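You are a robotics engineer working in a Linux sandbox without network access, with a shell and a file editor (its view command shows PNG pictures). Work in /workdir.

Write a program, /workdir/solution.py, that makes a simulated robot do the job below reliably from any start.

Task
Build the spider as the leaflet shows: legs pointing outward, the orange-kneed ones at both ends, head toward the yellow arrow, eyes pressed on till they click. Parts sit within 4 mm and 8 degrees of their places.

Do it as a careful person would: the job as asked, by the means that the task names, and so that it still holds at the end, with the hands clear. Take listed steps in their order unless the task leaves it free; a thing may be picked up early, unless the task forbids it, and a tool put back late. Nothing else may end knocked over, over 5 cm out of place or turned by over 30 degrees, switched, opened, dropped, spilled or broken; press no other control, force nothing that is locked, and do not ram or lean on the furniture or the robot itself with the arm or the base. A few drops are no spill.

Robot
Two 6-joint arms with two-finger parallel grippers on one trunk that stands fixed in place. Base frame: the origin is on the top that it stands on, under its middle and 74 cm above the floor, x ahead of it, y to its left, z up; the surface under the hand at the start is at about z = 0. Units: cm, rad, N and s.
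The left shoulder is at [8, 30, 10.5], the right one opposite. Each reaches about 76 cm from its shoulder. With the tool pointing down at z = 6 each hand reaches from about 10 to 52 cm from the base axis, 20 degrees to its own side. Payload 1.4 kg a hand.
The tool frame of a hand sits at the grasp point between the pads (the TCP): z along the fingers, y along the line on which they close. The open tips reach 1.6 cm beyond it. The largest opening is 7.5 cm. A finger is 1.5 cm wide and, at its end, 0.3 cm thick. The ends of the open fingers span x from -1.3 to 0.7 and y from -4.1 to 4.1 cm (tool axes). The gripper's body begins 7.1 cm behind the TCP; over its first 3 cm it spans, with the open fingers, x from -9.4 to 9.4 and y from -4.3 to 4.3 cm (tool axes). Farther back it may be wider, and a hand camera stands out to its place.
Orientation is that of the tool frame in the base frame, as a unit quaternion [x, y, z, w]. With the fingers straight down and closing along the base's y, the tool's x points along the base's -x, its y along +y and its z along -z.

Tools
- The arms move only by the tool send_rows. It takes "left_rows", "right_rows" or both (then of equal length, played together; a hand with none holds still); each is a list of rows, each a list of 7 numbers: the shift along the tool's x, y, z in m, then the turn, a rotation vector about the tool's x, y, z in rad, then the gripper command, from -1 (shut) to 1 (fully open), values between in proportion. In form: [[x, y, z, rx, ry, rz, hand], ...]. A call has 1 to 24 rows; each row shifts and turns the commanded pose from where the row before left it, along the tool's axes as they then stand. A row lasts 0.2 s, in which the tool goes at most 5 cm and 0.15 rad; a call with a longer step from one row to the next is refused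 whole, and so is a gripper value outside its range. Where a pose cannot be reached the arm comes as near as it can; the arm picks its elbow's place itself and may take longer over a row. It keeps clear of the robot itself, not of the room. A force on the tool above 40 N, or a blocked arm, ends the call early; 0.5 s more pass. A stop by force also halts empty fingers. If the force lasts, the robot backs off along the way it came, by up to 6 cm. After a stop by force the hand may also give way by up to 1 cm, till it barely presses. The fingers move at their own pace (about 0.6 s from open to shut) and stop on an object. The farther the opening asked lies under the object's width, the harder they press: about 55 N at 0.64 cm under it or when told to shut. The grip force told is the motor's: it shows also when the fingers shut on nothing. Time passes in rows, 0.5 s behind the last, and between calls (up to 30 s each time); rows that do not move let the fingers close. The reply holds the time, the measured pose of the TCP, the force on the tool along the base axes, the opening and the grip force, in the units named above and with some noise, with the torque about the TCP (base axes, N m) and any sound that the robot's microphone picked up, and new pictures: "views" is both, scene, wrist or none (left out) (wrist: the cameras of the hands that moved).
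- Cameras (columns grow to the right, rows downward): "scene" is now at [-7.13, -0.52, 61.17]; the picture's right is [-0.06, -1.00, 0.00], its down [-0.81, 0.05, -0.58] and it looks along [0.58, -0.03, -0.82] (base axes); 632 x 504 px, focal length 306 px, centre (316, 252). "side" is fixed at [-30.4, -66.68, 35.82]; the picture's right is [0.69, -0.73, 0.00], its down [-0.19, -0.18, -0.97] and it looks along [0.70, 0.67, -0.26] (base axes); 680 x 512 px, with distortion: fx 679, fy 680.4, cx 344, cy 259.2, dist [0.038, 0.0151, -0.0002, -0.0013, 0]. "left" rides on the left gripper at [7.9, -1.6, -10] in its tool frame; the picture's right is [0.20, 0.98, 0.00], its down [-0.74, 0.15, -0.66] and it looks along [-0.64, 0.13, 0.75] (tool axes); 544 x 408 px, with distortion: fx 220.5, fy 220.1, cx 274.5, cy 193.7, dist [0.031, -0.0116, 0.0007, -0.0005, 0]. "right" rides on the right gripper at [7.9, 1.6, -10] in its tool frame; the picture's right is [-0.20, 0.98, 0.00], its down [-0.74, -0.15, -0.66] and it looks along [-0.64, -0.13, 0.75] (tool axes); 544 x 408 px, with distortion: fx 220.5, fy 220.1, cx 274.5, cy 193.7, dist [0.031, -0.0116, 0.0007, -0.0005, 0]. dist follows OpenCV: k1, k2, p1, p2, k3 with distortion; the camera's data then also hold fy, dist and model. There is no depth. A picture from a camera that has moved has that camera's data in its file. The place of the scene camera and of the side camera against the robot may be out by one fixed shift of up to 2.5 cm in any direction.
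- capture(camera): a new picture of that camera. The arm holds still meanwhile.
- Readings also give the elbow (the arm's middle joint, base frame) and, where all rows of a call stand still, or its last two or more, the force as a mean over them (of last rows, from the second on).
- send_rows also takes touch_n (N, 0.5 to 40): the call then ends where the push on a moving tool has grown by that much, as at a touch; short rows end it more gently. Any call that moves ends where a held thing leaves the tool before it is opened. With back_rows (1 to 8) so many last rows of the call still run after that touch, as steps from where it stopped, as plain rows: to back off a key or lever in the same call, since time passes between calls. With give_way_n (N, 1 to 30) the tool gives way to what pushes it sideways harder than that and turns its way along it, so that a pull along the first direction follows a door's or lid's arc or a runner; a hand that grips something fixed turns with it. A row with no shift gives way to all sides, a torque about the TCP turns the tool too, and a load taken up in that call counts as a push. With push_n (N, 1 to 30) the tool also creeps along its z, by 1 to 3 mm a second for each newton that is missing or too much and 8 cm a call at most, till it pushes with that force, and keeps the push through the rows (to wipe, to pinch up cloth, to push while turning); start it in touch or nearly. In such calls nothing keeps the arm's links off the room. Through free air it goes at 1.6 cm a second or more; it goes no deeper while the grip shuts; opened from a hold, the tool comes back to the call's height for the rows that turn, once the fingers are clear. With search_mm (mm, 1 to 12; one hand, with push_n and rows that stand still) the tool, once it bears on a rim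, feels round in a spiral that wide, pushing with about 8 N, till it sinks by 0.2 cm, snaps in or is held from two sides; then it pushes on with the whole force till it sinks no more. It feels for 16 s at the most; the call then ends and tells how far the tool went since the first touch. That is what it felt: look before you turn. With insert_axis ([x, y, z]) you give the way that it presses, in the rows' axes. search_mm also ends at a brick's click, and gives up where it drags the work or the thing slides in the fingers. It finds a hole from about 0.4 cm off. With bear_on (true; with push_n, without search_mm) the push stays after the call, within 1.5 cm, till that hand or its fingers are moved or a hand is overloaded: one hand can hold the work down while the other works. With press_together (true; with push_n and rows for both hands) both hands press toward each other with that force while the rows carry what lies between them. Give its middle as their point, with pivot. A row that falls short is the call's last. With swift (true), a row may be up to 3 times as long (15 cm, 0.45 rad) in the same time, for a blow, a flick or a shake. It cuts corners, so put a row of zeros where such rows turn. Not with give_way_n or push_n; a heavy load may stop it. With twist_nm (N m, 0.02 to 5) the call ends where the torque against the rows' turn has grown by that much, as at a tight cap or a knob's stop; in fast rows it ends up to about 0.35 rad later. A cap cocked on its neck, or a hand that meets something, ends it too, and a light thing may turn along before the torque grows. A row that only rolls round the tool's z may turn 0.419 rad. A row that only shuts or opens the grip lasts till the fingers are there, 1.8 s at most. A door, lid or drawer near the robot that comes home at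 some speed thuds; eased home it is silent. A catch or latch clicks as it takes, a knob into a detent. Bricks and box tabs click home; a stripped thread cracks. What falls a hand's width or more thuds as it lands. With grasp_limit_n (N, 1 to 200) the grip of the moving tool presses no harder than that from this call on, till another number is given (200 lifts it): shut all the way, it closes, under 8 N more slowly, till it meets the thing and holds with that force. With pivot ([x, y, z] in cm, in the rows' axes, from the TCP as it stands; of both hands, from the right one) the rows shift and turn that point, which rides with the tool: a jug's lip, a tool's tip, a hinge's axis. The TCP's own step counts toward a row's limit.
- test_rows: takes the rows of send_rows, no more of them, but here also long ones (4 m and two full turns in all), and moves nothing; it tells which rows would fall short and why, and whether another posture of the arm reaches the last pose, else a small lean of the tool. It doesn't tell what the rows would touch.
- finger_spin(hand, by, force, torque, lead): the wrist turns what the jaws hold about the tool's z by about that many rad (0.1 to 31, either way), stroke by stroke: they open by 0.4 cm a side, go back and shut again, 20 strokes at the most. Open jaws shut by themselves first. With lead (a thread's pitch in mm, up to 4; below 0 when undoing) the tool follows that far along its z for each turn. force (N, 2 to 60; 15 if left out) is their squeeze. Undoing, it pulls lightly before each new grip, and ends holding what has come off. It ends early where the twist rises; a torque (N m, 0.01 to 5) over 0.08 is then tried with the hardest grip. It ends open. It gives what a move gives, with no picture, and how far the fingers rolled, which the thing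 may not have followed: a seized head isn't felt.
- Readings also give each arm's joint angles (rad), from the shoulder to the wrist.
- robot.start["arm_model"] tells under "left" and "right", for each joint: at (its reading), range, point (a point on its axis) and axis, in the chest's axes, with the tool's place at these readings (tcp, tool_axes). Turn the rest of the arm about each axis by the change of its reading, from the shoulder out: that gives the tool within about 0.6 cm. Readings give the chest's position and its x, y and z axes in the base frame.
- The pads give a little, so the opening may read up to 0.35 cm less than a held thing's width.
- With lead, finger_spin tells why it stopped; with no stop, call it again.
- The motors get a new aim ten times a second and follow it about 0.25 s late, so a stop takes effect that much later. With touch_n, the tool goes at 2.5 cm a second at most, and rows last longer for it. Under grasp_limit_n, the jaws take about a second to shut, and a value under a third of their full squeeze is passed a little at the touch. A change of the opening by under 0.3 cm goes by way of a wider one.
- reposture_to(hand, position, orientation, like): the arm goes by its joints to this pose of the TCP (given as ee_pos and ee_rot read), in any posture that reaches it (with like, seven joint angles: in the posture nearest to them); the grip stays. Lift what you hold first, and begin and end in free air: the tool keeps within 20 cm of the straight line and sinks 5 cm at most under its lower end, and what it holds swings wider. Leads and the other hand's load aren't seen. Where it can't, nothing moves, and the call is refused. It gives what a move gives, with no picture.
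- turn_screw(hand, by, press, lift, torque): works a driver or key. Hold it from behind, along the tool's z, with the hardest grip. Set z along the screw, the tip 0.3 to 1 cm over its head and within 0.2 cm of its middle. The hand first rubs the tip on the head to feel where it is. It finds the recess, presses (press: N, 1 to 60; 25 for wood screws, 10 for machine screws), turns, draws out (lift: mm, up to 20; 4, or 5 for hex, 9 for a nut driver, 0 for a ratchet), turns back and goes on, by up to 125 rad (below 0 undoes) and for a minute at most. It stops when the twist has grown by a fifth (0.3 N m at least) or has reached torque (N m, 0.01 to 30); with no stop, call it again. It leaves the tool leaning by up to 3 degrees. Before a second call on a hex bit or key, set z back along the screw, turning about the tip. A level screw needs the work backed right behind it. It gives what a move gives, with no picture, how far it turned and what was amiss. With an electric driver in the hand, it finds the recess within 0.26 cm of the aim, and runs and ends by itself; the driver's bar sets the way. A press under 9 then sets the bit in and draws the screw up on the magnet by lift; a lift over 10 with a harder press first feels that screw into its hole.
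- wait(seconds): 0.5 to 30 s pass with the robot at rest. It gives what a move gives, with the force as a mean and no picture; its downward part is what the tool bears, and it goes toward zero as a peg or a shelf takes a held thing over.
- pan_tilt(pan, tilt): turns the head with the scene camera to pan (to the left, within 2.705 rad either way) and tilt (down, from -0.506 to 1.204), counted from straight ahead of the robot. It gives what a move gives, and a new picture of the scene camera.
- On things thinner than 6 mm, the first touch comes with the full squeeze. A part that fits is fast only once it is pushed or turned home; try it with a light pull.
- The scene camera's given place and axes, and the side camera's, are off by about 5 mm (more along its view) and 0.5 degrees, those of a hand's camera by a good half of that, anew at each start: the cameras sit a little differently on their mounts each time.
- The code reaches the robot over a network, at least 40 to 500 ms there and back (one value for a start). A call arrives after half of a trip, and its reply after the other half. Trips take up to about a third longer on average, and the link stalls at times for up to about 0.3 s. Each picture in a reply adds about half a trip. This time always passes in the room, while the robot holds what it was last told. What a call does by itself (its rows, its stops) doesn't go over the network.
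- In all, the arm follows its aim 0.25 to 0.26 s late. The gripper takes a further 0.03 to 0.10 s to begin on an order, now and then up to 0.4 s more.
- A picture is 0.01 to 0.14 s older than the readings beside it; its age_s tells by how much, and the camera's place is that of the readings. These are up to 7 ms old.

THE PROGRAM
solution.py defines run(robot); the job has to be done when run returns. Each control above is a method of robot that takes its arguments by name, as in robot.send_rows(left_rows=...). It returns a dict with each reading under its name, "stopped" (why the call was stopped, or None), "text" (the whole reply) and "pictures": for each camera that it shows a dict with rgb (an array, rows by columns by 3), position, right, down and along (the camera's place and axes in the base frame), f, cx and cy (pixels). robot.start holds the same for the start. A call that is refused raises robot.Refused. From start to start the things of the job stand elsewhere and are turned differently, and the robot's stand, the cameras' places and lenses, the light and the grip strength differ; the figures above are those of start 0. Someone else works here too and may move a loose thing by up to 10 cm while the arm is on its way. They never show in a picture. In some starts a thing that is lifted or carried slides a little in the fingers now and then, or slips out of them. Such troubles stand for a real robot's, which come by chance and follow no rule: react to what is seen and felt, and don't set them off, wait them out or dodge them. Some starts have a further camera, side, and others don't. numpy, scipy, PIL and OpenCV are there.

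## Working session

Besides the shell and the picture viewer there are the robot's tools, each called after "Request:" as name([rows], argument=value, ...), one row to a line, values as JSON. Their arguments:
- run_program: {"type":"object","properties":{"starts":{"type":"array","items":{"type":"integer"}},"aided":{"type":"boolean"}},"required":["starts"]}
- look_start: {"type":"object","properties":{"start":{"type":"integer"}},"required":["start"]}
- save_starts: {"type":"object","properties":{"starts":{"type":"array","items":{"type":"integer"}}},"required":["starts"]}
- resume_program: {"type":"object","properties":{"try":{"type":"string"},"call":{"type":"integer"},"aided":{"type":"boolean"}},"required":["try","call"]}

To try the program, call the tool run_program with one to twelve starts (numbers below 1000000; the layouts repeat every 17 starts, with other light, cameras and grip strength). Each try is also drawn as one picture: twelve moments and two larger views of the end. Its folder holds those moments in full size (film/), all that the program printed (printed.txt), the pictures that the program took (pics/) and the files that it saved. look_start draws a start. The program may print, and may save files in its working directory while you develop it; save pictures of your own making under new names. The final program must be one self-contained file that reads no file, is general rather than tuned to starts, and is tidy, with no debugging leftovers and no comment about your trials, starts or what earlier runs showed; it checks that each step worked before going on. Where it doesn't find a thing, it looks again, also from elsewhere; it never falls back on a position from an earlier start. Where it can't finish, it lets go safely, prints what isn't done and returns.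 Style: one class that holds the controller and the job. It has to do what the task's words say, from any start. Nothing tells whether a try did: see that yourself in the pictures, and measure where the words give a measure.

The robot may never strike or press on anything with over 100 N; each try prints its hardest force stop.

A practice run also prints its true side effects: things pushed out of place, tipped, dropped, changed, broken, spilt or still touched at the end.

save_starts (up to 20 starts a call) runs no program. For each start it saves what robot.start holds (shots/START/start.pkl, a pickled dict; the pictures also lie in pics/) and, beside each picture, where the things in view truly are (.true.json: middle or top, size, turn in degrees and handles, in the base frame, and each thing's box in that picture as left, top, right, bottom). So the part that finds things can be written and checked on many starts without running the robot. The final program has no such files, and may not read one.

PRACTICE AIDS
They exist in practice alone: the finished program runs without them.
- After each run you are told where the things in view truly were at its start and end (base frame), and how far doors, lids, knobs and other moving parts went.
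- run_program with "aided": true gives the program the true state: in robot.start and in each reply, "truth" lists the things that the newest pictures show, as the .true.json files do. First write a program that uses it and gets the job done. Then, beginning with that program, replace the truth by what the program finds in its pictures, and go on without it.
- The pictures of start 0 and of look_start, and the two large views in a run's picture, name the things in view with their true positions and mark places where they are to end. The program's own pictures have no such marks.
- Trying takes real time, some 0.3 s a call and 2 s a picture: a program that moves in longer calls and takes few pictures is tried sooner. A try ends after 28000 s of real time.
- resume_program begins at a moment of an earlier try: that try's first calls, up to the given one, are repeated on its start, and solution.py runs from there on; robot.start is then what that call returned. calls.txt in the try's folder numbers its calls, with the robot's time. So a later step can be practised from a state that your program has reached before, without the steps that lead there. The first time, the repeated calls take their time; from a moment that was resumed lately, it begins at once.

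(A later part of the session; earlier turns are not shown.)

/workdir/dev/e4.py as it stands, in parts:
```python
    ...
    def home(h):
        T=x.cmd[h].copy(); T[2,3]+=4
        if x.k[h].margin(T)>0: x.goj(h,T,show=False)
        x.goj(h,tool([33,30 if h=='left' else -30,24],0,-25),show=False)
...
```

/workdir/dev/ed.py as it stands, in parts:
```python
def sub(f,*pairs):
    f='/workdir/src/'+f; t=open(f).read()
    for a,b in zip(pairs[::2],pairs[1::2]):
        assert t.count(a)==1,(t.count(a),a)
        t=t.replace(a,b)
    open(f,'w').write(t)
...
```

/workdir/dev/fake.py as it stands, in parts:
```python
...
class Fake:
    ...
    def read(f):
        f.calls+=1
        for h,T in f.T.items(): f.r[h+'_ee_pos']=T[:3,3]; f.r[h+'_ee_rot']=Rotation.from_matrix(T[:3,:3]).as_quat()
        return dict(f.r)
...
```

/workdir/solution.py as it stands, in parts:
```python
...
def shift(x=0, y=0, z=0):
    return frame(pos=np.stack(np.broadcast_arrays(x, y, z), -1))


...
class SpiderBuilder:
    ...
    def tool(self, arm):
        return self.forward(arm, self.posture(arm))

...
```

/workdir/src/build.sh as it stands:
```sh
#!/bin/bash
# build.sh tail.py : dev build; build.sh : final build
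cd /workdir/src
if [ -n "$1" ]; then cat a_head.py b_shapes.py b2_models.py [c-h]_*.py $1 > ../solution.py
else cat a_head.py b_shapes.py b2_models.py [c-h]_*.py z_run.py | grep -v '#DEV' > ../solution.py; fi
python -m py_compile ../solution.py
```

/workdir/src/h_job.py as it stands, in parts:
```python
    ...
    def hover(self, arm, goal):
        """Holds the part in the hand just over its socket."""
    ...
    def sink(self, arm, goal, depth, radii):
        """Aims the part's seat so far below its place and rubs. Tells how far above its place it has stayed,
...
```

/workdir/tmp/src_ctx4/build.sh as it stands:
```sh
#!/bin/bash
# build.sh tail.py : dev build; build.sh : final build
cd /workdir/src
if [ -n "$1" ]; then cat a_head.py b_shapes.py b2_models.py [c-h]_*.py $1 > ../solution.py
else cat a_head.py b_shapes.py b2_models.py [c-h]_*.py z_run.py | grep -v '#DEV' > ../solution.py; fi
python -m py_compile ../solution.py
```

```bash
cd /workdir && cat src/h_job.py src/z_run.py src/x_dev.py
```

```text
    # ---------------------------------------------------------------------------- handling

    def locate(self, part, views, doubt, tries=1):
        """Corrects a part's pose, which is good to so many cm and rad, from some pictures. Tells whether they show it."""
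        doubt, pivot = np.repeat(doubt, 3), frame(pos=part.shape.centre)
        best, pose = 0, part.pose
        for spread in np.linspace(0, 3, tries):
            start = part.pose @ pivot @ twist(self.random.normal(size=6) * doubt * spread) @ inverse(pivot)
            found, tally = self.fit(part, start, views, doubt)
            if self.agreement(tally) > best + 0.03:
                best, pose = self.agreement(tally), found
            if best > 0.7:
                break
        self.dump("locate", views, part, doubt, pose, best)  #DEV
        if best > 0.45:
            part.pose = pose
        return best > 0.45

    def lost(self, part, how):
        """Forgets where a part is, so that it is looked for anew, and gives the trouble to raise."""
        self.parts = [other for other in self.parts if other is not part]
        self.last_seen = moved(part.pose, part.shape.centre)[0]
        return RuntimeError(f"the {part.shape.name} {how}")

    def pick(self, move):
        """Takes hold of a part, after a look at whether it is still there."""
        arm, part = move.arm, move.part
        way_in = self.joints(arm, part.pose @ move.grasp @ shift(z=[-BACK, -BACK / 2, 0]))
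        spare = next((spare for spare in (1.6, 1.2, 0.9)
                      if self.room(arm, way_in, self.obstacles(arm, part), move.width + spare).min() > spare / 3), LET_GO)
        self.set_fingers(arm, move.width + spare)
        self.travel(arm, way_in[0])
        self.nudge(arm)
        self.check_board()
        if not self.locate(part, [self.look(arm)], (0.12, 0.02), tries=4):
            raise self.lost(part, "is no longer where it was")
        self.ease(arm, part.pose @ move.grasp)
        for _ in range(3):
            error = (part.pose @ move.grasp - self.tool(arm))[:3, 3]
            self.note("at grasp", error)  #DEV
            if norm(error) < 0.13:
                break
            self.nudge(arm, error)
        self.set_fingers(arm, 0)
        self.note("grip", self.opening(arm), move.width)  #DEV
        if abs(self.opening(arm) - move.width) > 0.25 + 0.06 * move.width:
            arm.mishaps.append(way_in[1])
            self.let_go(arm, max(move.width, self.opening(arm)))
            raise self.lost(part, "has escaped the fingers")
        arm.part, arm.grip, part.studied = part, inverse(move.grasp), False

    def shove(self, part):
        arm, first, last = self.plan_shove(part)
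        self.note("SHOVE", arm.name, first[:3, 3], last[:3, 3])  #DEV
        self.set_fingers(arm, 0)
        self.travel(arm, self.joints(arm, first))
        self.nudge(arm)
        self.ease(arm, last, calm=2, rocking=0.6)
        part.pose, part.studied = frame(pos=0.8 * (last - first)[:3, 3]) @ part.pose, False
        self.slide(arm, first)
        self.park(arm)

    def let_go(self, arm, width):
        arm.part = None
        self.set_fingers(arm, width + LET_GO)
        self.ease(arm, self.aimed(arm) @ shift(z=-BACK), calm=0, rocking=0.6)

    @staticmethod
    def above(arm, goal, height):
        return shift(z=height) @ goal @ inverse(arm.grip)

    def track(self, arm, views, doubt):
        """Finds out from some pictures how a part sits in the fingers. Tells whether they show it."""
        part = arm.part
        if self.opening(arm) < EMPTY:
            raise RuntimeError(f"the {arm.name} hand is empty")
        part.pose = self.tool(arm) @ arm.grip
        shown = self.locate(part, views, doubt, tries=25)
        arm.grip = inverse(self.tool(arm)) @ part.pose
        return shown

    def watch(self, arm, goal):
        """Takes the other hand's camera to where it sees a socket across the view of this hand's."""
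        target = goal[:3, 3] + UP
        watcher, along = self.other(arm), unit((target - (self.tool(arm) @ arm.mount)[:3, 3])[:2])

        def across(q):
            return -3 * (unit((target - (self.forward(watcher, q) @ watcher.mount)[:, :3, 3])[:, :2]) @ along) ** 2

        arm.claimed = self.joints(arm, self.above(arm, goal, 0) @ shift(z=[0, -BACK]))
        try:
            self.face(watcher, target, 17, steep=(25, 50), part=arm.part, merit=across)
        finally:
            arm.claimed = []

    def hover(self, arm, goal):
        """Holds the part in the hand just over its socket."""
        peg = arm.part.shape.peg
        wanted, tip = shift(z=peg + HOVER) @ goal, (0, 0, 0 if arm.part.shape is EYE else -peg)
        self.ease(arm, wanted @ inverse(arm.grip))
        for tolerance in (0.07, 0.08, 0.1, 0.12):
            self.look(arm)
            error = (moved(wanted, tip) - moved(self.tool(arm) @ arm.grip, tip))[0]
            self.note("hover", error)  #DEV
            if norm(error[:2]) < tolerance:
                return
            self.nudge(arm, error)

    def sink(self, arm, goal, depth, radii):
        """Aims the part's seat so far below its place and rubs. Tells how far above its place it has stayed,
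        which is infinitely far if it has gone down beside the socket."""
        self.slide(arm, shift(z=(self.above(arm, goal, -depth) - self.aimed(arm))[2, 3]) @ self.aimed(arm), 0.3, rest=0)
        self.rub(arm, radii)
        self.look(arm)
        error = (self.tool(arm) @ arm.grip - goal)[:3, 3]
        self.note("sunk", depth, max(radii), error, self.readings[arm.name + "_ft_force"], self.clicks)  #DEV
        return error[2] if norm(error[:2]) < 0.6 else np.inf

    def push_home(self, arm, goal, depths, clicks):
        """Pushes ever harder till a part is on its seat, or an eye has clicked. Tells whether it is home."""
        for depth in depths:
            height = self.sink(arm, goal, depth, np.linspace(0.5, 0, 12))
            home = self.clicks > clicks if arm.part.shape is EYE else height < 0.1
            if home:
                break
        self.ease(arm, self.tool(arm))
        return home

    def insert(self, arm, stop, base):
        """Brings the part in the hand over its socket, under the eyes of both hands' cameras, and pushes it home."""
        part, peg, goal, clicks = arm.part, arm.part.shape.peg, stop.pose, self.clicks
        self.travel(arm, self.joints(arm, self.above(arm, goal, part.shape.lift)))
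        part.pose = self.tool(arm) @ arm.grip
        self.watch(arm, goal)
        circles = np.r_[0.5, np.ones(9), 0.5, 0]
        for _ in range(4):
            self.check_board()
            views = [self.look(watcher) for watcher in self.arms]
            self.adrift = stop.last and not any(view.on_web for view in views)
            if self.adrift:
                raise RuntimeError("the web is not where it was")
            if not self.track(arm, views, (0.3, 0.06)):
                raise RuntimeError(f"the {part.shape.name} is not to be made out in the fingers")
            if base:
                socket = inverse(base.pose) @ goal
                self.locate(base, views, (0.1, 0.02))
                goal = base.pose @ socket
            self.hover(arm, goal)
            if any(self.sink(arm, goal, 0.8 - peg, radius * circles) < peg - 0.4 for radius in (0.35, 0.5, 0.7)):
                break
            self.slide(arm, shift(z=1.5) @ self.aimed(arm), 0.5, rest=0)
            self.ease(arm, self.above(arm, goal, part.shape.lift), calm=6)
        else:
            raise RuntimeError(f"the {part.shape.name} doesn't find its socket")
        if not self.push_home(arm, goal, (0.5, 1, 1.6), clicks) and part.shape is EYE:
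            self.set_fingers(arm, self.opening(arm) + LET_GO)
            arm.grip = arm.grip @ shift(z=-1.25)
            self.ease(arm, self.above(arm, goal, HOVER))
            self.set_fingers(arm, LET_GO)
            self.push_home(arm, goal, (0.5, 1, 2, 3), clicks)
        part.pose = goal
        self.let_go(arm, self.opening(arm))
        part.studied = self.locate(part, [self.look(arm) for arm in self.arms], (0.2, 0.04), tries=10)
        self.note("left", untwist(inverse(goal) @ part.pose) * np.repeat([1, 57.3], 3))  #DEV

    def put_down(self, arm, pose):
        part = arm.part
        self.travel(arm, self.joints(arm, self.above(arm, pose, part.shape.lift)))
        self.check_board()
        self.track(arm, [self.look(arm)], (0.1, 0.03))
        self.ease(arm, self.above(arm, pose, 0))
        part.pose = pose
        self.let_go(arm, self.opening(arm))

    def shed(self, arm):
        """Lowers the part in a hand as far as there is room, and lets go."""
        path = self.joints(arm, shift(z=-np.arange(0, 60, 0.3)) @ self.tool(arm))
        free = (self.leeway(arm, path) > 0) & (self.room(arm, np.nan_to_num(path), self.obstacles(arm)) > 0)
        self.follow(arm, path[:max(free.argmin(), 1)], pace=1)
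        arm.part.pose = self.tool(arm) @ arm.grip
        self.let_go(arm, self.opening(arm))

    def deliver(self, arm, stop, base):
        """Lifts the part in a hand and takes it to a stop. Where that fails twice, or the board has been
        moved meanwhile, any other stop will do."""
        part = arm.part
        for attempt in range(5):
            try:
                if self.room(arm, self.posture(arm)[None], self.obstacles(arm))[0] < 0.7:
                    self.slide(arm, shift(z=3) @ self.tool(arm), 0.7)
                self.park(self.other(arm))
                stop = self.refuge(arm) if attempt > 1 or self.adrift else stop
                return self.insert(arm, stop, base) if stop.socket else self.put_down(arm, stop.pose)
            except self.troubles as trouble:
                if not arm.part:
                    raise
                print(trouble)
                self.note("TROUBLE", trouble)  #DEV
                self.readings, part.pose = self.robot.wait(seconds=1.5), self.tool(arm) @ arm.grip
                if self.opening(arm) < EMPTY:
                    arm.part = None
                    raise self.lost(part, "has slipped out of the fingers")
        self.shed(arm)
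        raise self.lost(part, "had to be let go")

    # ----------------------------------------------------------------------------- the job

    def base(self, step):
        return self.steps[-3].part if step.shape is EYE else None

    def goal(self, step):
        return (self.base(step).pose if step.shape is EYE else self.board) @ step.socket

    def in_place(self, step, part):
        error = untwist(inverse(self.goal(step)) @ part.pose)
        lean = angle(part.pose[:3, 2], UP) / 3 if step.shape is EYE else np.degrees(norm(error[3:]))
        return part.studied and norm(error[:3]) < 0.33 and lean < 7 and (step.clicked or step.shape is not EYE)

    def loose(self, shape):
        """The parts of a kind that aren't built in yet, each of them with its pose made sure of."""
        if self.missing(shape):
            near, self.last_seen = self.last_seen, None
            self.survey(near)
        parts = [part for part in self.parts if part.shape is shape and all(step.part is not part for step in self.steps)]
        if not parts:
            raise RuntimeError(f"no {shape.name} is to be seen")
        for part in parts:
            if not part.studied and not self.study(part):
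                raise self.lost(part, "is no longer where it was")
        return parts

    def advance(self, step):
        """Makes one move toward getting a step of the leaflet done. Gives the part once it is seen in its place."""
        self.check_board()
        if self.adrift:
            arm = self.arms[self.setbacks % 2]
            self.park(self.other(arm))
            return self.face_board(arm, [self.posture(arm)])
        parts = self.loose(step.shape)
        for part in parts:
            if self.in_place(step, part):
                return part
        for arm in self.arms:
            self.park(arm)
        move, clicks = self.plan(parts, self.goal(step)), self.clicks
        if move is None:
            self.shove(parts[0])
            raise self.lost(parts[0], "had to be pushed out of a corner")
        self.note("move", move)  #DEV
        self.pick(move)
        try:
            self.deliver(move.arm, move.stop, self.base(step))
        finally:
            step.clicked = self.clicks > clicks
        self.park(self.other(move.arm))
        self.check_board()
        move.part.studied = self.in_place(step, move.part)
        return move.part if move.part.studied else None

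    def complete(self, step):
        """Moves on, and starts over after any trouble, till a step is done."""
        self.setbacks = 0
        for _ in range(24):
            try:
                step.part = self.advance(step)
            except self.troubles as trouble:
                print(trouble)
                self.setbacks += 1
            if step.part:
                return
            if any(arm.part for arm in self.arms):
                break
        raise RuntimeError(f"the {step.shape.name} can't be put in its place")

    def withdraw(self):
        """Empties both hands and takes them clear of the work."""
        for arm in self.arms * 2:
            try:
                if arm.part:
                    self.shed(arm)
                self.park(arm)
            except self.troubles as trouble:
                print(trouble)

    def build(self):
        try:
            self.raise_arms()
            self.get_bearings()
            for step in self.steps:
                self.complete(step)
        except self.troubles as trouble:
            print(trouble)
        if self.board is not None:
            self.withdraw()
        undone = [step.shape.name for step in self.steps if not step.part]
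        print("Not put in place: " + ", ".join(undone) if undone else "The spider is built.")


def run(robot):
    SpiderBuilder(robot).build()


import pickle,time,copy,traceback,os
np.set_printoptions(precision=2,suppress=True,linewidth=200)
SHAPES={x.name:x for x in (*LEGS,ABDOMEN,HEAD,EYE)}
class Pick(pickle.Pickler):
    def persistent_id(s,o):
        if isinstance(o,Record) and SHAPES.get(getattr(o,'name',None)) is o: return o.name
class Dev(SpiderBuilder):
    n=bugs=0
    def log(s,*a):
        with open('log.txt','a') as f: print('%.0f'%s.readings['time'],*a,file=f)
    def note(s,tag,*a):
        if tag=='board' and a[0]<20: return
        if tag=='move':
            m=a[0]; a=(m.part.shape.name,m.arm.name,'cost %.1f w%.1f'%(m.cost,m.width),m.part.pose[:3,3],'tilt %.0f'%angle(m.part.pose[:3,2],UP),'>',m.stop.pose[:3,3],'tool %.0f>%.0f'%(angle((m.part.pose@m.grasp)[:3,2],-UP),angle((m.stop.pose@m.grasp)[:3,2],-UP)),m.stop.last)
            s.log('MOVE',*a); return
        s.log('  ',tag,*[np.round(x,2) if isinstance(x,(list,float)) else x for x in a])
    def dump(s,tag,*a):
        Dev.n+=1; d=dict(s.__dict__); d['robot']=d['troubles']=None; d['readings']={k:v for k,v in s.readings.items() if k!='pictures'}
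        d['clutter']=s.clutter.astype('f2')
        os.makedirs('dump',exist_ok=True)
        with open('dump/%03d.pkl'%Dev.n,'wb') as f: Pick(f).dump((d,(tag,)+a))
        if tag=='locate':
            v,p,_,pose,best=a; s.log('     #%d'%Dev.n,'locate',p.shape.name,'%.2f'%best,[int(x.on_web) for x in v],untwist(inverse(p.pose)@pose)*np.repeat([1,57.3],3))
        else: s.log('     #%d'%Dev.n,tag)
    def identify(s,p,v):
        a=super().identify(p,v); s.log('     identify',p.shape.name,len(v),'%.2f'%a,moved(p.pose,p.shape.centre)[0].round(1),'tilt %.0f'%angle(p.pose[:3,2],UP)); return a
    def send(s,*a,**k):
        try: super().send(*a,**k)
        finally:
            for l in s.readings['text'].split('\n'):
                if not l.startswith(('left_','right_','time','chest','head pan','stops so far')) and l.strip() and 'joints allow' not in l: s.log('  TEXT',l[:300])
    def look(s,arm):
        c=s.robot.capture
        class R:
            def capture(_,**k):
                r=c(**k)
                if 'heard' in r['text']: s.log('  CAPTURE',r['text'])
                return r
        keep,s.robot=s.robot,R()
        try: return super().look(arm)
        finally: s.robot=keep
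    limit=3600
    def advance(s,step):
        assert s.readings['time']<s.limit
        try: return super().advance(step)
        except Exception as e: s.log('TROUBLE',e if type(e) is RuntimeError else traceback.format_exc()); s.dump('trouble'); Dev.bugs+=type(e) is ValueError; assert Dev.bugs<2; raise
def run(robot):
    s=Dev(robot)
    try: s.build()
    except Exception: s.log(traceback.format_exc()); s.dump('crash'); print('CRASH')
    s.log('cpu',time.process_time())
```

```bash
cd /workdir && awk '$1>=1700 && $1<=1880' runs/035_start65/log.txt | cut -c1-170; echo; awk '$1>=1800 && $1<=1990' runs/035_start77/log.txt | cut -c1-170
```

```text
1703      #57 locate eye 0.69 [0] [-0.07 -0.13  0.12  0.42 -0.95  1.92]
1709    at grasp [ 0.18  0.04 -0.25]
1712    at grasp [-0.03 -0.01 -0.07]
1713    grip 1.52 1.62
1725      #58 locate eye 0.72 [1, 1] [-0.01 -0.07 -0.25 -2.99  4.37 -8.54]
1725      #59 locate head 0.81 [1, 1] [-0.02  0.06  0.02 -0.27 -0.02  0.22]
1731    hover [ 0.24  0.09 -0.26]
1734    hover [-0.03  0.04 -0.01]
1739    sunk -0.05 0.35 [ 0.13 -0.26  0.98] [ 7.1 -4.4  1.1] 1
1744    sunk -0.05 0.5 [ 0.16 -0.28  0.92] [-1.7  0.4  1.2] 1
1748    sunk -0.05 0.7 [ 0.19 -0.26  0.89] [-1.4 -0.7  0.4] 1
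1753      #60 locate eye 0.77 [1, 1] [ 0.05  0.05 -0.   -0.1  -0.   -0.15]
1753      #61 locate head 0.82 [1, 1] [ 0.02 -0.02  0.02 -0.16 -0.47  0.08]
1758    hover [ 0.12  0.12 -0.33]
1762    hover [ 0.04  0.03 -0.09]
1767    sunk -0.05 0.35 [ 0.01 -0.24  0.88] [-1.8  0.2  1.4] 1
1771    sunk -0.05 0.5 [ 0.04 -0.28  0.89] [-2.9  1.6  0.2] 1
1776    sunk -0.05 0.7 [ 0.03 -0.19  0.9 ] [-7.1  4.7 -1.1] 1
1781      #62 locate eye 0.72 [1, 1] [ 0.02 -0.01 -0.04 -0.69 -0.42  1.19]
1781      #63 locate head 0.82 [1, 1] [-0.01  0.01 -0.    0.07 -0.34 -0.05]
1786    hover [ 0.25  0.06 -0.21]
1790    hover [-0.03 -0.04 -0.19]
1795    sunk -0.05 0.35 [ 0.13 -0.24  0.92] [0.6 0.3 1.7] 1
1799    sunk -0.05 0.5 [ 0.15 -0.32  0.92] [0.4 0.4 0.8] 1
1803    sunk -0.05 0.7 [ 0.2  -0.25  0.91] [-2.6  0.8  0.2] 1
1808      #64 locate eye 0.70 [1, 1] [ 0.06  0.06 -0.03  1.46 -0.23  0.25]
1808      #65 locate head 0.83 [1, 1] [-0.01 -0.03  0.01  0.13  0.01  0.11]
1814    hover [ 0.13  0.01 -0.2 ]
1818    hover [ 0.1   0.17 -0.16]
1822    hover [ 0.08 -0.06 -0.01]
1825    hover [-0.06  0.05 -0.1 ]
1830    sunk -0.05 0.35 [ 0.2  -0.28  0.86] [-1.5  1.   1.3] 1
1834    sunk -0.05 0.5 [ 0.23 -0.29  0.87] [-2.3  2.1 -0.3] 1
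1838    sunk -0.05 0.7 [ 0.25 -0.33  0.87] [ 5.6 -2.2  3.6] 1
1844    TROUBLE the eye doesn't find its socket
1853      #66 locate eye 0.79 [1, 1] [ 0.06  0.07 -0.02  1.6  -0.73 -0.05]
1853      #67 locate head 0.78 [1, 1] [ 0.03 -0.03  0.   -0.43 -0.1  -0.64]
1858    hover [ 0.15  0.16 -0.27]
1862    hover [-0.01 -0.01  0.06]
1866    sunk -0.05 0.35 [-0.    0.05  0.26] [-2.8  1.1 -1.6] 1
1871   TEXT heard: snap
1871    sunk 0.5 0.5 [ 0.02 -0.07  0.11] [0.5 0.6 1.2] 2
1879      #68 locate eye 0.57 [1, 1] [ 0.04  0.    0.07 -0.01  0.17  0.02]
1879    left [ 0.04  0.    0.07 -0.01  0.17  0.02]

1802 MOVE eye left cost 4.3 w1.6 [35.44 13.88  1.2 ] tilt 0 > [31.24 41.36  6.3 ] tool 30>31 True
1809      #53 locate eye 0.70 [1] [-0.06 -0.02 -0.03  0.01  0.11  0.03]
1816    at grasp [-0.7  -0.13 -0.28]
1819    at grasp [-0.17  0.   -0.13]
1823    at grasp [-0.05 -0.   -0.06]
1824    grip 1.54 1.62
1846      #54 locate eye 0.59 [1, 1] [ 0.28  0.07  0.02 -1.54 -2.57  8.41]
1846      #55 locate head 0.64 [1, 1] [-0.02  0.07 -0.02  0.42 -0.47  0.68]
1853    hover [-0.4  -0.03 -0.38]
1857    hover [-0.1  -0.05 -0.07]
1861    hover [ 0.01 -0.03 -0.1 ]
1866    sunk -0.05 0.35 [0.21 0.26 0.94] [ 0.2 -1.   2.9] 1
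1871    sunk -0.05 0.5 [0.25 0.27 0.91] [ 1.  -0.4  2.8] 1
1876    sunk -0.05 0.7 [0.07 0.33 0.91] [ 1.2 -1.   3.1] 1
1882      #56 locate eye 0.58 [1, 1] [-0.11 -0.07 -0.03 -0.01  1.37  0.98]
1882      #57 locate head 0.68 [1, 1] [-0.04 -0.05 -0.02 -1.32  0.21 -1.06]
1889    hover [-0.36 -0.06 -0.38]
1893    hover [-0.16 -0.02 -0.11]
1897    hover [-0.   -0.02  0.04]
1902    sunk -0.05 0.35 [0.14 0.18 0.88] [ 2.4 -0.5  3. ] 1
1907    sunk -0.05 0.5 [0.12 0.04 0.85] [-2.8 -0.4  2.1] 1
1912    sunk -0.05 0.7 [0.32 0.27 0.9 ] [-1.8 -0.9  0.2] 1
1918      #58 locate eye 0.61 [1, 1] [ 0.01 -0.02  0.   -0.6  -0.51  0.37]
1918      #59 locate head 0.72 [1, 1] [ 0.    0.01 -0.01  0.16  0.07  0.15]
1925    hover [-0.39 -0.07 -0.39]
1929    hover [-0.02  0.01 -0.17]
1934    sunk -0.05 0.35 [0.24 0.13 0.87] [ 1.7 -0.6  3.1] 1
1939    sunk -0.05 0.5 [0.38 0.21 0.89] [1.  0.4 3. ] 1
1944    sunk -0.05 0.7 [0.55 0.23 0.89] [-1.3  0.9  1.4] 1
1950      #60 locate eye 0.62 [1, 1] [-0.04 -0.01  0.    2.78  2.08  8.61]
1950      #61 locate head 0.69 [1, 1] [0.02 0.01 0.02 0.16 0.   0.08]
1957    hover [-0.42 -0.04 -0.35]
1961    hover [-0.11  0.06 -0.13]
1965    hover [-0.03 -0.07 -0.01]
1970    sunk -0.05 0.35 [0.05 0.07 0.4 ] [ 2.4  0.3 -0.8] 1
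1976    sunk 0.5 0.5 [0.01 0.15 0.13] [0.  0.  2.1] 1
1978   TEXT heard: snap
1981    sunk 1 0.5 [-0.03  0.08 -0.01] [-1.4 -0.8  4.1] 2
1989      #62 locate eye 0.66 [1, 1] [-0.03 -0.02  0.07  0.1   3.24  0.61]
1989    left [-0.03 -0.02  0.07  0.1   3.24  0.61]
```

```bash
cd /workdir && awk '$1>=600 && $1<=800' runs/035_start63/log.txt | cut -c1-170; cat dev/w1.py; cat dev/dv.py
```

```text
604 MOVE abdomen left cost 18.5 w5.7 [32.71 49.41  2.14] tilt 74 > [45.53  2.    3.45] tool 34>52 True
612      #12 locate abdomen 0.73 [0] [-0.14 -0.09 -0.12 -0.46 -0.66 -0.19]
618    at grasp [ 0.25 -0.02  0.19]
622    at grasp [0.08 0.07 0.09]
625    at grasp [ 0.01 -0.01 -0.01]
626    grip 5.51 5.7
638      #13 locate abdomen 0.84 [1, 1] [-0.07 -0.02 -0.02 -0.34  0.72  0.49]
642    hover [0.2  0.05 0.42]
646    hover [ 0.22 -0.15  0.13]
649    hover [0.17 0.02 0.11]
653    hover [-0.05  0.04 -0.07]
658    sunk -0.8 0.35 [ 0.12 -0.13  1.63] [-8.   3.7  5.4] 0
663    sunk -0.8 0.5 [ 0.15 -0.15  1.65] [-3.4  3.   3.3] 0
667    sunk -0.8 0.7 [ 0.2  -0.17  1.67] [-3.4  3.1  4.1] 0
672      #14 locate abdomen 0.83 [1, 1] [ 0.06 -0.06 -0.01 -1.35 -1.33 -0.01]
676    hover [ 0.21 -0.07  0.36]
680    hover [ 0.08 -0.18  0.33]
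683    hover [-0.03 -0.01 -0.06]
688    sunk -0.8 0.35 [ 0.03 -0.16  1.54] [-2.4  2.5  3.5] 0
693    sunk -0.8 0.5 [ 0.09 -0.19  1.57] [-1.2  2.2  4.6] 0
697    sunk -0.8 0.7 [ 0.12 -0.21  1.6 ] [-2.6  2.5  1.9] 0
702      #15 locate abdomen 0.81 [1, 1] [-0.02 -0.07  0.01 -1.05  0.57 -0.64]
706    hover [ 0.27 -0.09  0.35]
710    hover [ 0.18 -0.06  0.35]
713    hover [-0.01 -0.05  0.16]
718    sunk -0.8 0.35 [ 0.08 -0.23  1.62] [-1.2  1.9  3.3] 0
723    sunk -0.8 0.5 [ 0.11 -0.24  1.64] [-3.   2.7  3.5] 0
727    sunk -0.8 0.7 [ 0.16 -0.27  1.67] [-1.6  2.9  3.9] 0
732      #16 locate abdomen 0.78 [1, 1] [-0.05 -0.03  0.01 -0.59  1.07 -0.83]
736    hover [ 0.22 -0.09  0.4 ]
740    hover [0.08 0.   0.27]
744    hover [ 0.16 -0.05 -0.01]
747    hover [-0.02  0.    0.01]
752    sunk -0.8 0.35 [ 0.91 -0.25  1.75] [1.7 0.4 2.4] 0
757    sunk -0.8 0.5 [ 0.85 -0.26  1.74] [-0.9  1.8  2.8] 0
761    sunk -0.8 0.7 [ 1.14 -0.39  1.76] [ 1.3 -1.   1.8] 0
766    TROUBLE the abdomen doesn't find its socket
777      #17 locate abdomen 0.80 [1, 1] [ 0.01  0.03 -0.01 -0.06 -0.23  0.51]
781    hover [0.21 0.05 0.37]
785    hover [ 0.16 -0.04  0.41]
788    hover [0.06 0.02 0.07]
794    sunk -0.8 0.35 [ 0.04 -0.14  1.56] [-2.7  2.4  3.9] 0
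798    sunk -0.8 0.5 [ 0.07 -0.17  1.58] [-3.8  3.5  4. ] 0
# w1.py run r n n n : overlay around the part's origin
from dv import *
import os
run,r=sys.argv[1],float(sys.argv[2]); ims=[]; n=330
def over(s,v,part,pose,c,r,n):
    P,N,C=s.showing_edges(v,part,pose); im=crop(s,v,c,r,n)
    z=c-v.pose[:3,3]; d=norm(z); z/=d; a=unit(np.cross(z,[0,0,1.])); b=np.cross(z,a)
    f=lambda X:(((X-v.pose[:3,3])@np.c_[a,b])/((X-v.pose[:3,3])@z)[:,None]*d/r+1)/2*(n-1)
    dots(im,f(moved(pose,s.outline(v,part.shape,pose)[0])),(0,120,255),.5)
    if len(P):
        g,ok=s.match_edges(v,s.project(v,moved(pose,P)),N,C,2); ok&=abs(g)<1.5; uv=f(moved(pose,P)); dots(im,uv[ok],r=.8); dots(im,uv[~ok],(255,0,255),.8)
    for S,h in [(x,.45) for x in LEG_SOCKETS]+[(HEAD_SOCKET,.56),(ABDOMEN_SOCKET,.675)]: dots(im,f(moved(s.board@S,square(h,0))),(255,0,0),1)
    return im
for k in sys.argv[3:]:
    s,(V,p,doubt,pose,best)=dump(run,k)
    if "REFIT" in os.environ: [setattr(v,"labels",s.colours(v)) for v in V]; p0=pose; pose,t=s.fit(p,pose,V,doubt); print(k,best,t.tolist(),untwist(inverse(p0)@pose)*np.repeat([10,57.3],3))
    for v in V: ims.append(over(s,v,p,pose,moved(pose,(0,0,-1) if r<4 and p.shape is not EYE else p.shape.centre)[0],r,n)); cv2.putText(ims[-1],'#%s %s'%(k,v.camera),(3,n-5),0,.4,(255,0,0),1)
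save('a.png',grid(ims,min(4,len(ims))))
import sys,pickle,time; sys.path.insert(0,'/workdir')
from solution import *
import solution
np.set_printoptions(precision=2,suppress=True,linewidth=170)
def load(run,f='out.pkl'):
    d,out=pickle.load(open(f'/workdir/runs/{run}/{f}','rb')); s=SpiderBuilder.__new__(SpiderBuilder); s.__dict__=d; return s,out
def save(f,im): cv2.imwrite('/workdir/tmp/'+f,np.ascontiguousarray(im[...,::-1]) if im.ndim==3 else im)
def grid(ims,c):
    ims=list(ims)
    while len(ims)%c: ims.append(ims[0]*0)
    return np.vstack([np.hstack(ims[i:i+c]) for i in range(0,len(ims),c)])
def dots(im,uv,c=(0,255,0),r=1):
    for p in uv.reshape(-1,2): cv2.circle(im,tuple(int(a) for a in np.rint(p*8)),int(r*8),c,-1,cv2.LINE_AA,3)
    return im
PAL=np.array([[230,230,230],[0,0,0],[255,0,0],[255,140,0],[255,255,0],[130,60,220],[150,170,110],[0,160,200]],'u1')
def crop(s,v,c,r,n=240,img=None):
    z=np.array(c)-v.pose[:3,3]; d=norm(z); z/=d; a=unit(np.cross(z,[0,0,1.])); b=np.cross(z,a)
    g=np.linspace(-r,r,n); X=np.array(c)+g[None,:,None]*a+g[:,None,None]*b
    uv=s.project(v,X).astype('f4'); im=cv2.remap(v.rgb if img is None else img,uv[...,0],uv[...,1],cv2.INTER_CUBIC)
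    im=(255*(im/255.)**.7).astype('u1')
    cv2.putText(im,'d%.0f az%.0f el%.0f'%(d,np.degrees(np.arctan2(-z[1],-z[0])),np.degrees(np.arcsin(-z[2]))),(3,12),0,.4,(255,0,0),1); return im
class Unp(pickle.Unpickler):
    def persistent_load(s,n): return {x.name:x for x in (*LEGS,ABDOMEN,HEAD,EYE)}[n]
def dump(run,n):
    import glob
    d,out=Unp(open(glob.glob(f'/workdir/runs/{run}/dump/{int(n):03d}.pkl')[0],'rb')).load(); s=SpiderBuilder.__new__(SpiderBuilder); s.__dict__=d; s.clutter=s.clutter.astype(float); s.dump=s.note=lambda *a:0; [a.__dict__.setdefault('mishaps',[]) for a in s.arms]; [setattr(v,'on_web',v.play<.05) for x in out[1:] if isinstance(x,list) for v in x if hasattr(v,'play')]; s.__dict__.setdefault('strayed',np.zeros(3)); return s,out[1:]
```

```bash
cd /workdir/dev && cat ed.py && python - <<'E'
from ed import *
sub('h_job.py',
"""        circles = np.r_[0.5, np.ones(9), 0.5, 0]
""","""        circles, drift = np.r_[0.5, np.ones(9), 0.5, 0], np.zeros(2)
""",
"""            self.hover(arm, goal)
            if any(self.sink(arm, goal, 0.8 - peg, radius * circles) < peg - 0.4 for radius in (0.35, 0.5, 0.7)):
                break
""","""            self.hover(arm, shift(*-drift) @ goal)
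            if any(self.sink(arm, goal, 0.8 - peg, radius * circles) < peg - 0.4 for radius in (0.35, 0.5, 0.7)):
                break
            drift += np.clip((self.tool(arm) @ arm.grip - goal)[:2, 3], -0.2, 0.2)
""",
'''        """Brings the part in the hand over its socket, under the eyes of both hands' cameras, and pushes it home."""
''','''        """Brings the part in the hand over its socket, in sight of both hands' cameras, and pushes it home.
        After a miss it aims against the way in which the part has drifted while it came down."""
''')
E
cd .. && src/build.sh && wc solution.py && grep -n -i -E 'DEV|note\(|dump|start ?[0-9]|trial|pickle|open\(' solution.py; awk 'length>125' solution.py | wc -l;  awk 'length>120' solution.py | wc -l; awk '{print length}' solution.py | sort -n | tail -3; python -m pyflakes solution.py 2>&1 | head
```

```text
def sub(f,*pairs):
    f='/workdir/src/'+f; t=open(f).read()
    for a,b in zip(pairs[::2],pairs[1::2]):
        assert t.count(a)==1,(t.count(a),a)
        t=t.replace(a,b)
    open(f,'w').write(t)
def method(f,name,new):
    import re
    f='/workdir/src/'+f; t=open(f).read()
    m=re.search(r'(    @staticmethod\n)?    def '+name+r'\(.*?\n\n(?=    [@d#]|\n|\Z)',t,re.S); assert m,name
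    open(f,'w').write(t[:m.start()]+(new.strip('\n')+'\n\n' if new.strip() else '')+t[m.end():])
 1712 11356 97291 solution.py
485:    def climb(self, score, poses, spread, centre=(0, 0, 0), rounds=14, keep=1, trials=400):
489:            steps = self.random.normal(size=(len(poses), max(trials // len(poses), 6), 6)) * spread * size
18
44
131
131
134
python3.13: No module named pyflakes
```

```bash
cd /workdir/src && awk 'length>120 && !/#DEV/ {print FILENAME":"FNR": "$0}' [a-h]*_*.py; cd .. && python - <<'E'
import ast,re,collections
t=open('solution.py').read(); tree=ast.parse(t)
cnt=collections.Counter(re.findall(r'\w+',t))
for n in ast.walk(tree):
    if isinstance(n,ast.FunctionDef):
        if cnt[n.name]<2: print('unused def',n.name)
        st={x.id for x in ast.walk(n) if isinstance(x,ast.Name) and isinstance(x.ctx,ast.Store)}|{a.arg for a in n.args.args}
        ld={x.id for x in ast.walk(n) if isinstance(x,ast.Name) and isinstance(x.ctx,ast.Load)}
        if st-ld: print(n.name,st-ld)
ld={x.id for x in ast.walk(tree) if isinstance(x,ast.Name) and isinstance(x.ctx,ast.Load)}
for n in tree.body:
    if isinstance(n,ast.Assign):
        for x in ast.walk(n.targets[0]):
            if isinstance(x,ast.Name) and x.id not in ld: print('unused const',x.id)
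    if isinstance(n,(ast.Import,ast.ImportFrom)):
        for a in n.names:
            if (a.asname or a.name) not in ld: print('unused import',a.name)
la={x.attr for x in ast.walk(tree) if isinstance(x,ast.Attribute) and isinstance(x.ctx,ast.Load)}
sa={x.attr for x in ast.walk(tree) if isinstance(x,ast.Attribute) and isinstance(x.ctx,ast.Store)}
for n in ast.walk(tree):
    if isinstance(n,ast.Call) and getattr(n.func,'id','')=='Record': sa|={k.arg for k in n.keywords}
print('attrs never read',sa-la)
for n in ast.walk(tree):
    if isinstance(n,ast.FunctionDef) and n.name not in la|ld: print('never called',n.name)
E
```

```text
b2_models.py:6:     around = frame(pointing(across, (0.001, 0, 1)), centre) @ turn("x", [90, -90])[:, None] @ turn("y", np.arange(0, 360, step))
b2_models.py:15:                            for side in (1, -1) for spare, back in ((0.15, 0), (0.5, 2))] + [moved(poses, HAND_SPHERES)], 1)
b2_models.py:30:     core = core[np.any([(core @ s.planes[:, :3].T + s.planes[:, 3]).max(1) < -0.2 for s in solids if s.colour != PALE], axis=0)]
b2_models.py:32:     return Record(name=name, bulk=bulk, core=core[:50], halo=picks.choice(bulk[np.abs(outside - 0.7) < 0.1], 50), lies=lies,
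b2_models.py:46:               solid(colour, ball(knee, 0.77)), solid(DARK, rod(knee, ankle, 0.62, 0.5)), solid(colour, ball(ankle, 0.6)),
b2_models.py:60:     solids = [solid(DARK, ball(centre, radii, 300)), solid(DARK, oval(1.13, 1.13, 0), oval(1.13, 1.13, 1.2)), peg_solid(0.63)]
b2_models.py:68:     spheres = np.r_[[[0, y, 2.94, r] for y, r in ((0, 2.88), (1.6, 2.62), (-1.6, 2.62), (2.9, 1.93), (-2.9, 1.93), (5, 0.8))],
b2_models.py:72:     grasps += sum((pinches(centre + (0, y, 0), rolled[roll], 5.4, (0.9,), 4) for roll in (75, 90, 105) for y in (-2.1, 2.1)), [])
b2_models.py:73:     return make_shape("abdomen", solids, spheres, centre, 1.6, [rolled[roll] for roll in (-90, *range(-30, 211, 30))], grasps)
b2_models.py:81:         root, bend, tip, stud = mirror * np.array([(0.92, -1.4, 1.37), (0.94, -2.78, 0.73), (0.88, -3.28, -0.88), STUDS[0][:3, 3]])
b2_models.py:90:     grasps += sum((pinches(stud[:3, 3] + 0.6 * UP, across, 0.78, (0.35,), 25) for stud in STUDS for across in LEVEL_LINES), [])
b2_models.py:103:                       (0, 0, 0.95), 0.85, [(0, 0, -1), (0.45, 0, -1), (1, 0, 0.17), (0.27, 0, 1)], grasps, spins, lift=5.2)
d_vision.py:78:         view = Record(camera=camera, pose=pose, on_web=False, rgb=np.asarray(picture["rgb"]), robot=self.robot_things(camera),
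d_vision.py:182:         return lambda poses: worth[np.arange(len(points)), self.at(view.clear, self.project(view, moved(poses, points)))].sum(-1)
d_vision.py:282:             old, new = (self.climb(self.board_score(view), np.tile(self.board, (12, 1, 1)), [6, 6, 0, 0, 0, 0.15], rounds=30)[0][0]
d_vision.py:291:         self.face(arm, self.board[:3, 3], 24, steep=(48, 90), merit=lambda q: 2 * np.minimum(cdist(q, postures).min(1), 1.1))
e_motion.py:11:                      crank=norm(point[1, :2] - point[0, :2]), lengths=norm(np.diff([*point[1:4], wrist], axis=0), axis=1),
e_motion.py:13:                      seat=np.eye(4), sightings=[], claimed=[], mishaps=[], part=None, grip=None, width=WIDE, synced=False)
e_motion.py:114:         board = [(15, 11.5, BOARD_TOP), (10.5, 16, BOARD_TOP), (13.2, 14.2, BOARD_TOP), (3.1, 2.8, 5.2), (2.3, 4.3, 5.2)]
e_motion.py:150:         """For each pose of the tool, the least gap between its fingers and some spheres, counted so many times at the tips."""
e_motion.py:153:         past_rim = np.max([x - high, np.clip(0.8 + 0.07 * z, 0.45, 0.7) * (low - x), z - FINGER[0, 0], FINGER[-1, 0] - z], axis=0)
e_motion.py:161:         width, load, tips = (self.opening(arm), self.load_spheres(arm), 1) if width is None else (width, np.zeros((0, 4)), 3)
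e_motion.py:172:                        self.gap(np.concatenate([body, shell], 1), obstacles), self.finger_gap(tools, width, obstacles, tips),
e_motion.py:206:             target = np.clip(around + self.random.normal(size=6) * self.random.uniform(0.1, 0.7), arm.low + 0.1, arm.high - 0.1)
e_motion.py:239:         """Goes through postures at so many cm a row; more slowly at the ends and, if wary, where there is little room."""
e_motion.py:339:         cost = self.sweep(arm, q, self.posture(arm)) / 100 + 3 * stretch ** 2 + np.abs(slope - np.clip(slope, *steep)) / 5
f_parts.py:30:         thing, piece, (inner, outer, farther) = trace(view.pose[:3, 3], self.rays(view, probes), things).reshape(3, 3, -1)
f_parts.py:49:         brightens = sharp & (ndimage.gaussian_filter1d(np.log(profile[..., :3].max(-1) + 10), 1.4, axis=1, order=1) > 0.03)
f_parts.py:51:         ends = np.select([wanted == WOOD, wanted == PALE], [sharp & (np.abs(offsets) < 3), brightens], np.maximum(ends, 0.8 * shaded))
f_parts.py:160:                 if shape in LEGS and self.in_stand(leg) and self.gap(moved(pose, shape.spheres), self.part_spheres()) > 1:
f_parts.py:164:         return part.shape in LEGS and part.pose[2, 2] > 0.95 and beyond_board((inverse(self.board) @ part.pose)[:3, 3]) > 0
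f_parts.py:175:                         agreement > (0.5 if shape is EYE else 0.62) or closely and agreement > 0.2 and self.study(part)):
f_parts.py:213:         """Marks as free the room through which the bare table was seen, that round the things of the job, and all above."""
f_parts.py:228:             low, high = (np.maximum(np.rint(centre - MAP_CORNER + reach), 0).astype(int) for reach in (-radius - 2, radius + 3))
f_parts.py:231:         self.clutter = ndimage.distance_transform_edt(self.free | (ndimage.uniform_filter(1.0 * self.free, 3) > 0.87)) - 0.5
f_parts.py:240:             for _ in range(round((15 if near is None else 6) * np.clip(0.5 + cells[:, 1] * arm.side / 40, 0, 1).mean())):
g_plan.py:31:         spread = moved(poses, shape.spheres[:, :3])[:, :, None] + oval(1, 1, 0, count=6) * (shape.spheres[:, 3].max() + 1.5)
g_plan.py:65:             move = min((self.route(part, goal, take, detours) for part, take in zip(parts, takes)), key=lambda move: move.cost)
g_plan.py:74:         touched = self.random.choice(spheres, 8000, p=unit(spheres[:, 3] ** 2) ** 2) if part.shape in LEGS else np.r_[middle, 0]
g_plan.py:75:         behind = np.minimum(((touched[..., None, :3] - spheres[:, :3]) * ways[:, None]).sum(-1) + spheres[:, 3], 5).max(1)
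g_plan.py:84:             rows = np.flatnonzero(usable & (self.leeway(arm, q).min(0) > 0) & (np.abs(q - q[0]).max((0, 2)) < 2.5))[:600]
h_job.py:4:         """Corrects a part's pose, which is good to so many cm and rad, from some pictures. Tells whether they show it."""
h_job.py:30:                       if self.room(arm, way_in, self.obstacles(arm, part), move.width + spare).min() > spare / 3), LET_GO)
h_job.py:226:         parts = [part for part in self.parts if part.shape is shape and all(step.part is not part for step in self.steps)]
unused def __init__
rays {'_'}
peak {'_'}
sight_web {'_'}
posture {'self'}
sweep {'arm', 'self'}
rest {'arm'}
fit {'_'}
identify {'_'}
guesses {'_'}
survey {'_'}
route {'_'}
pick {'_'}
insert {'_'}
complete {'_'}
attrs never read {'normals', 'faces'}
never called run
never called __init__
```

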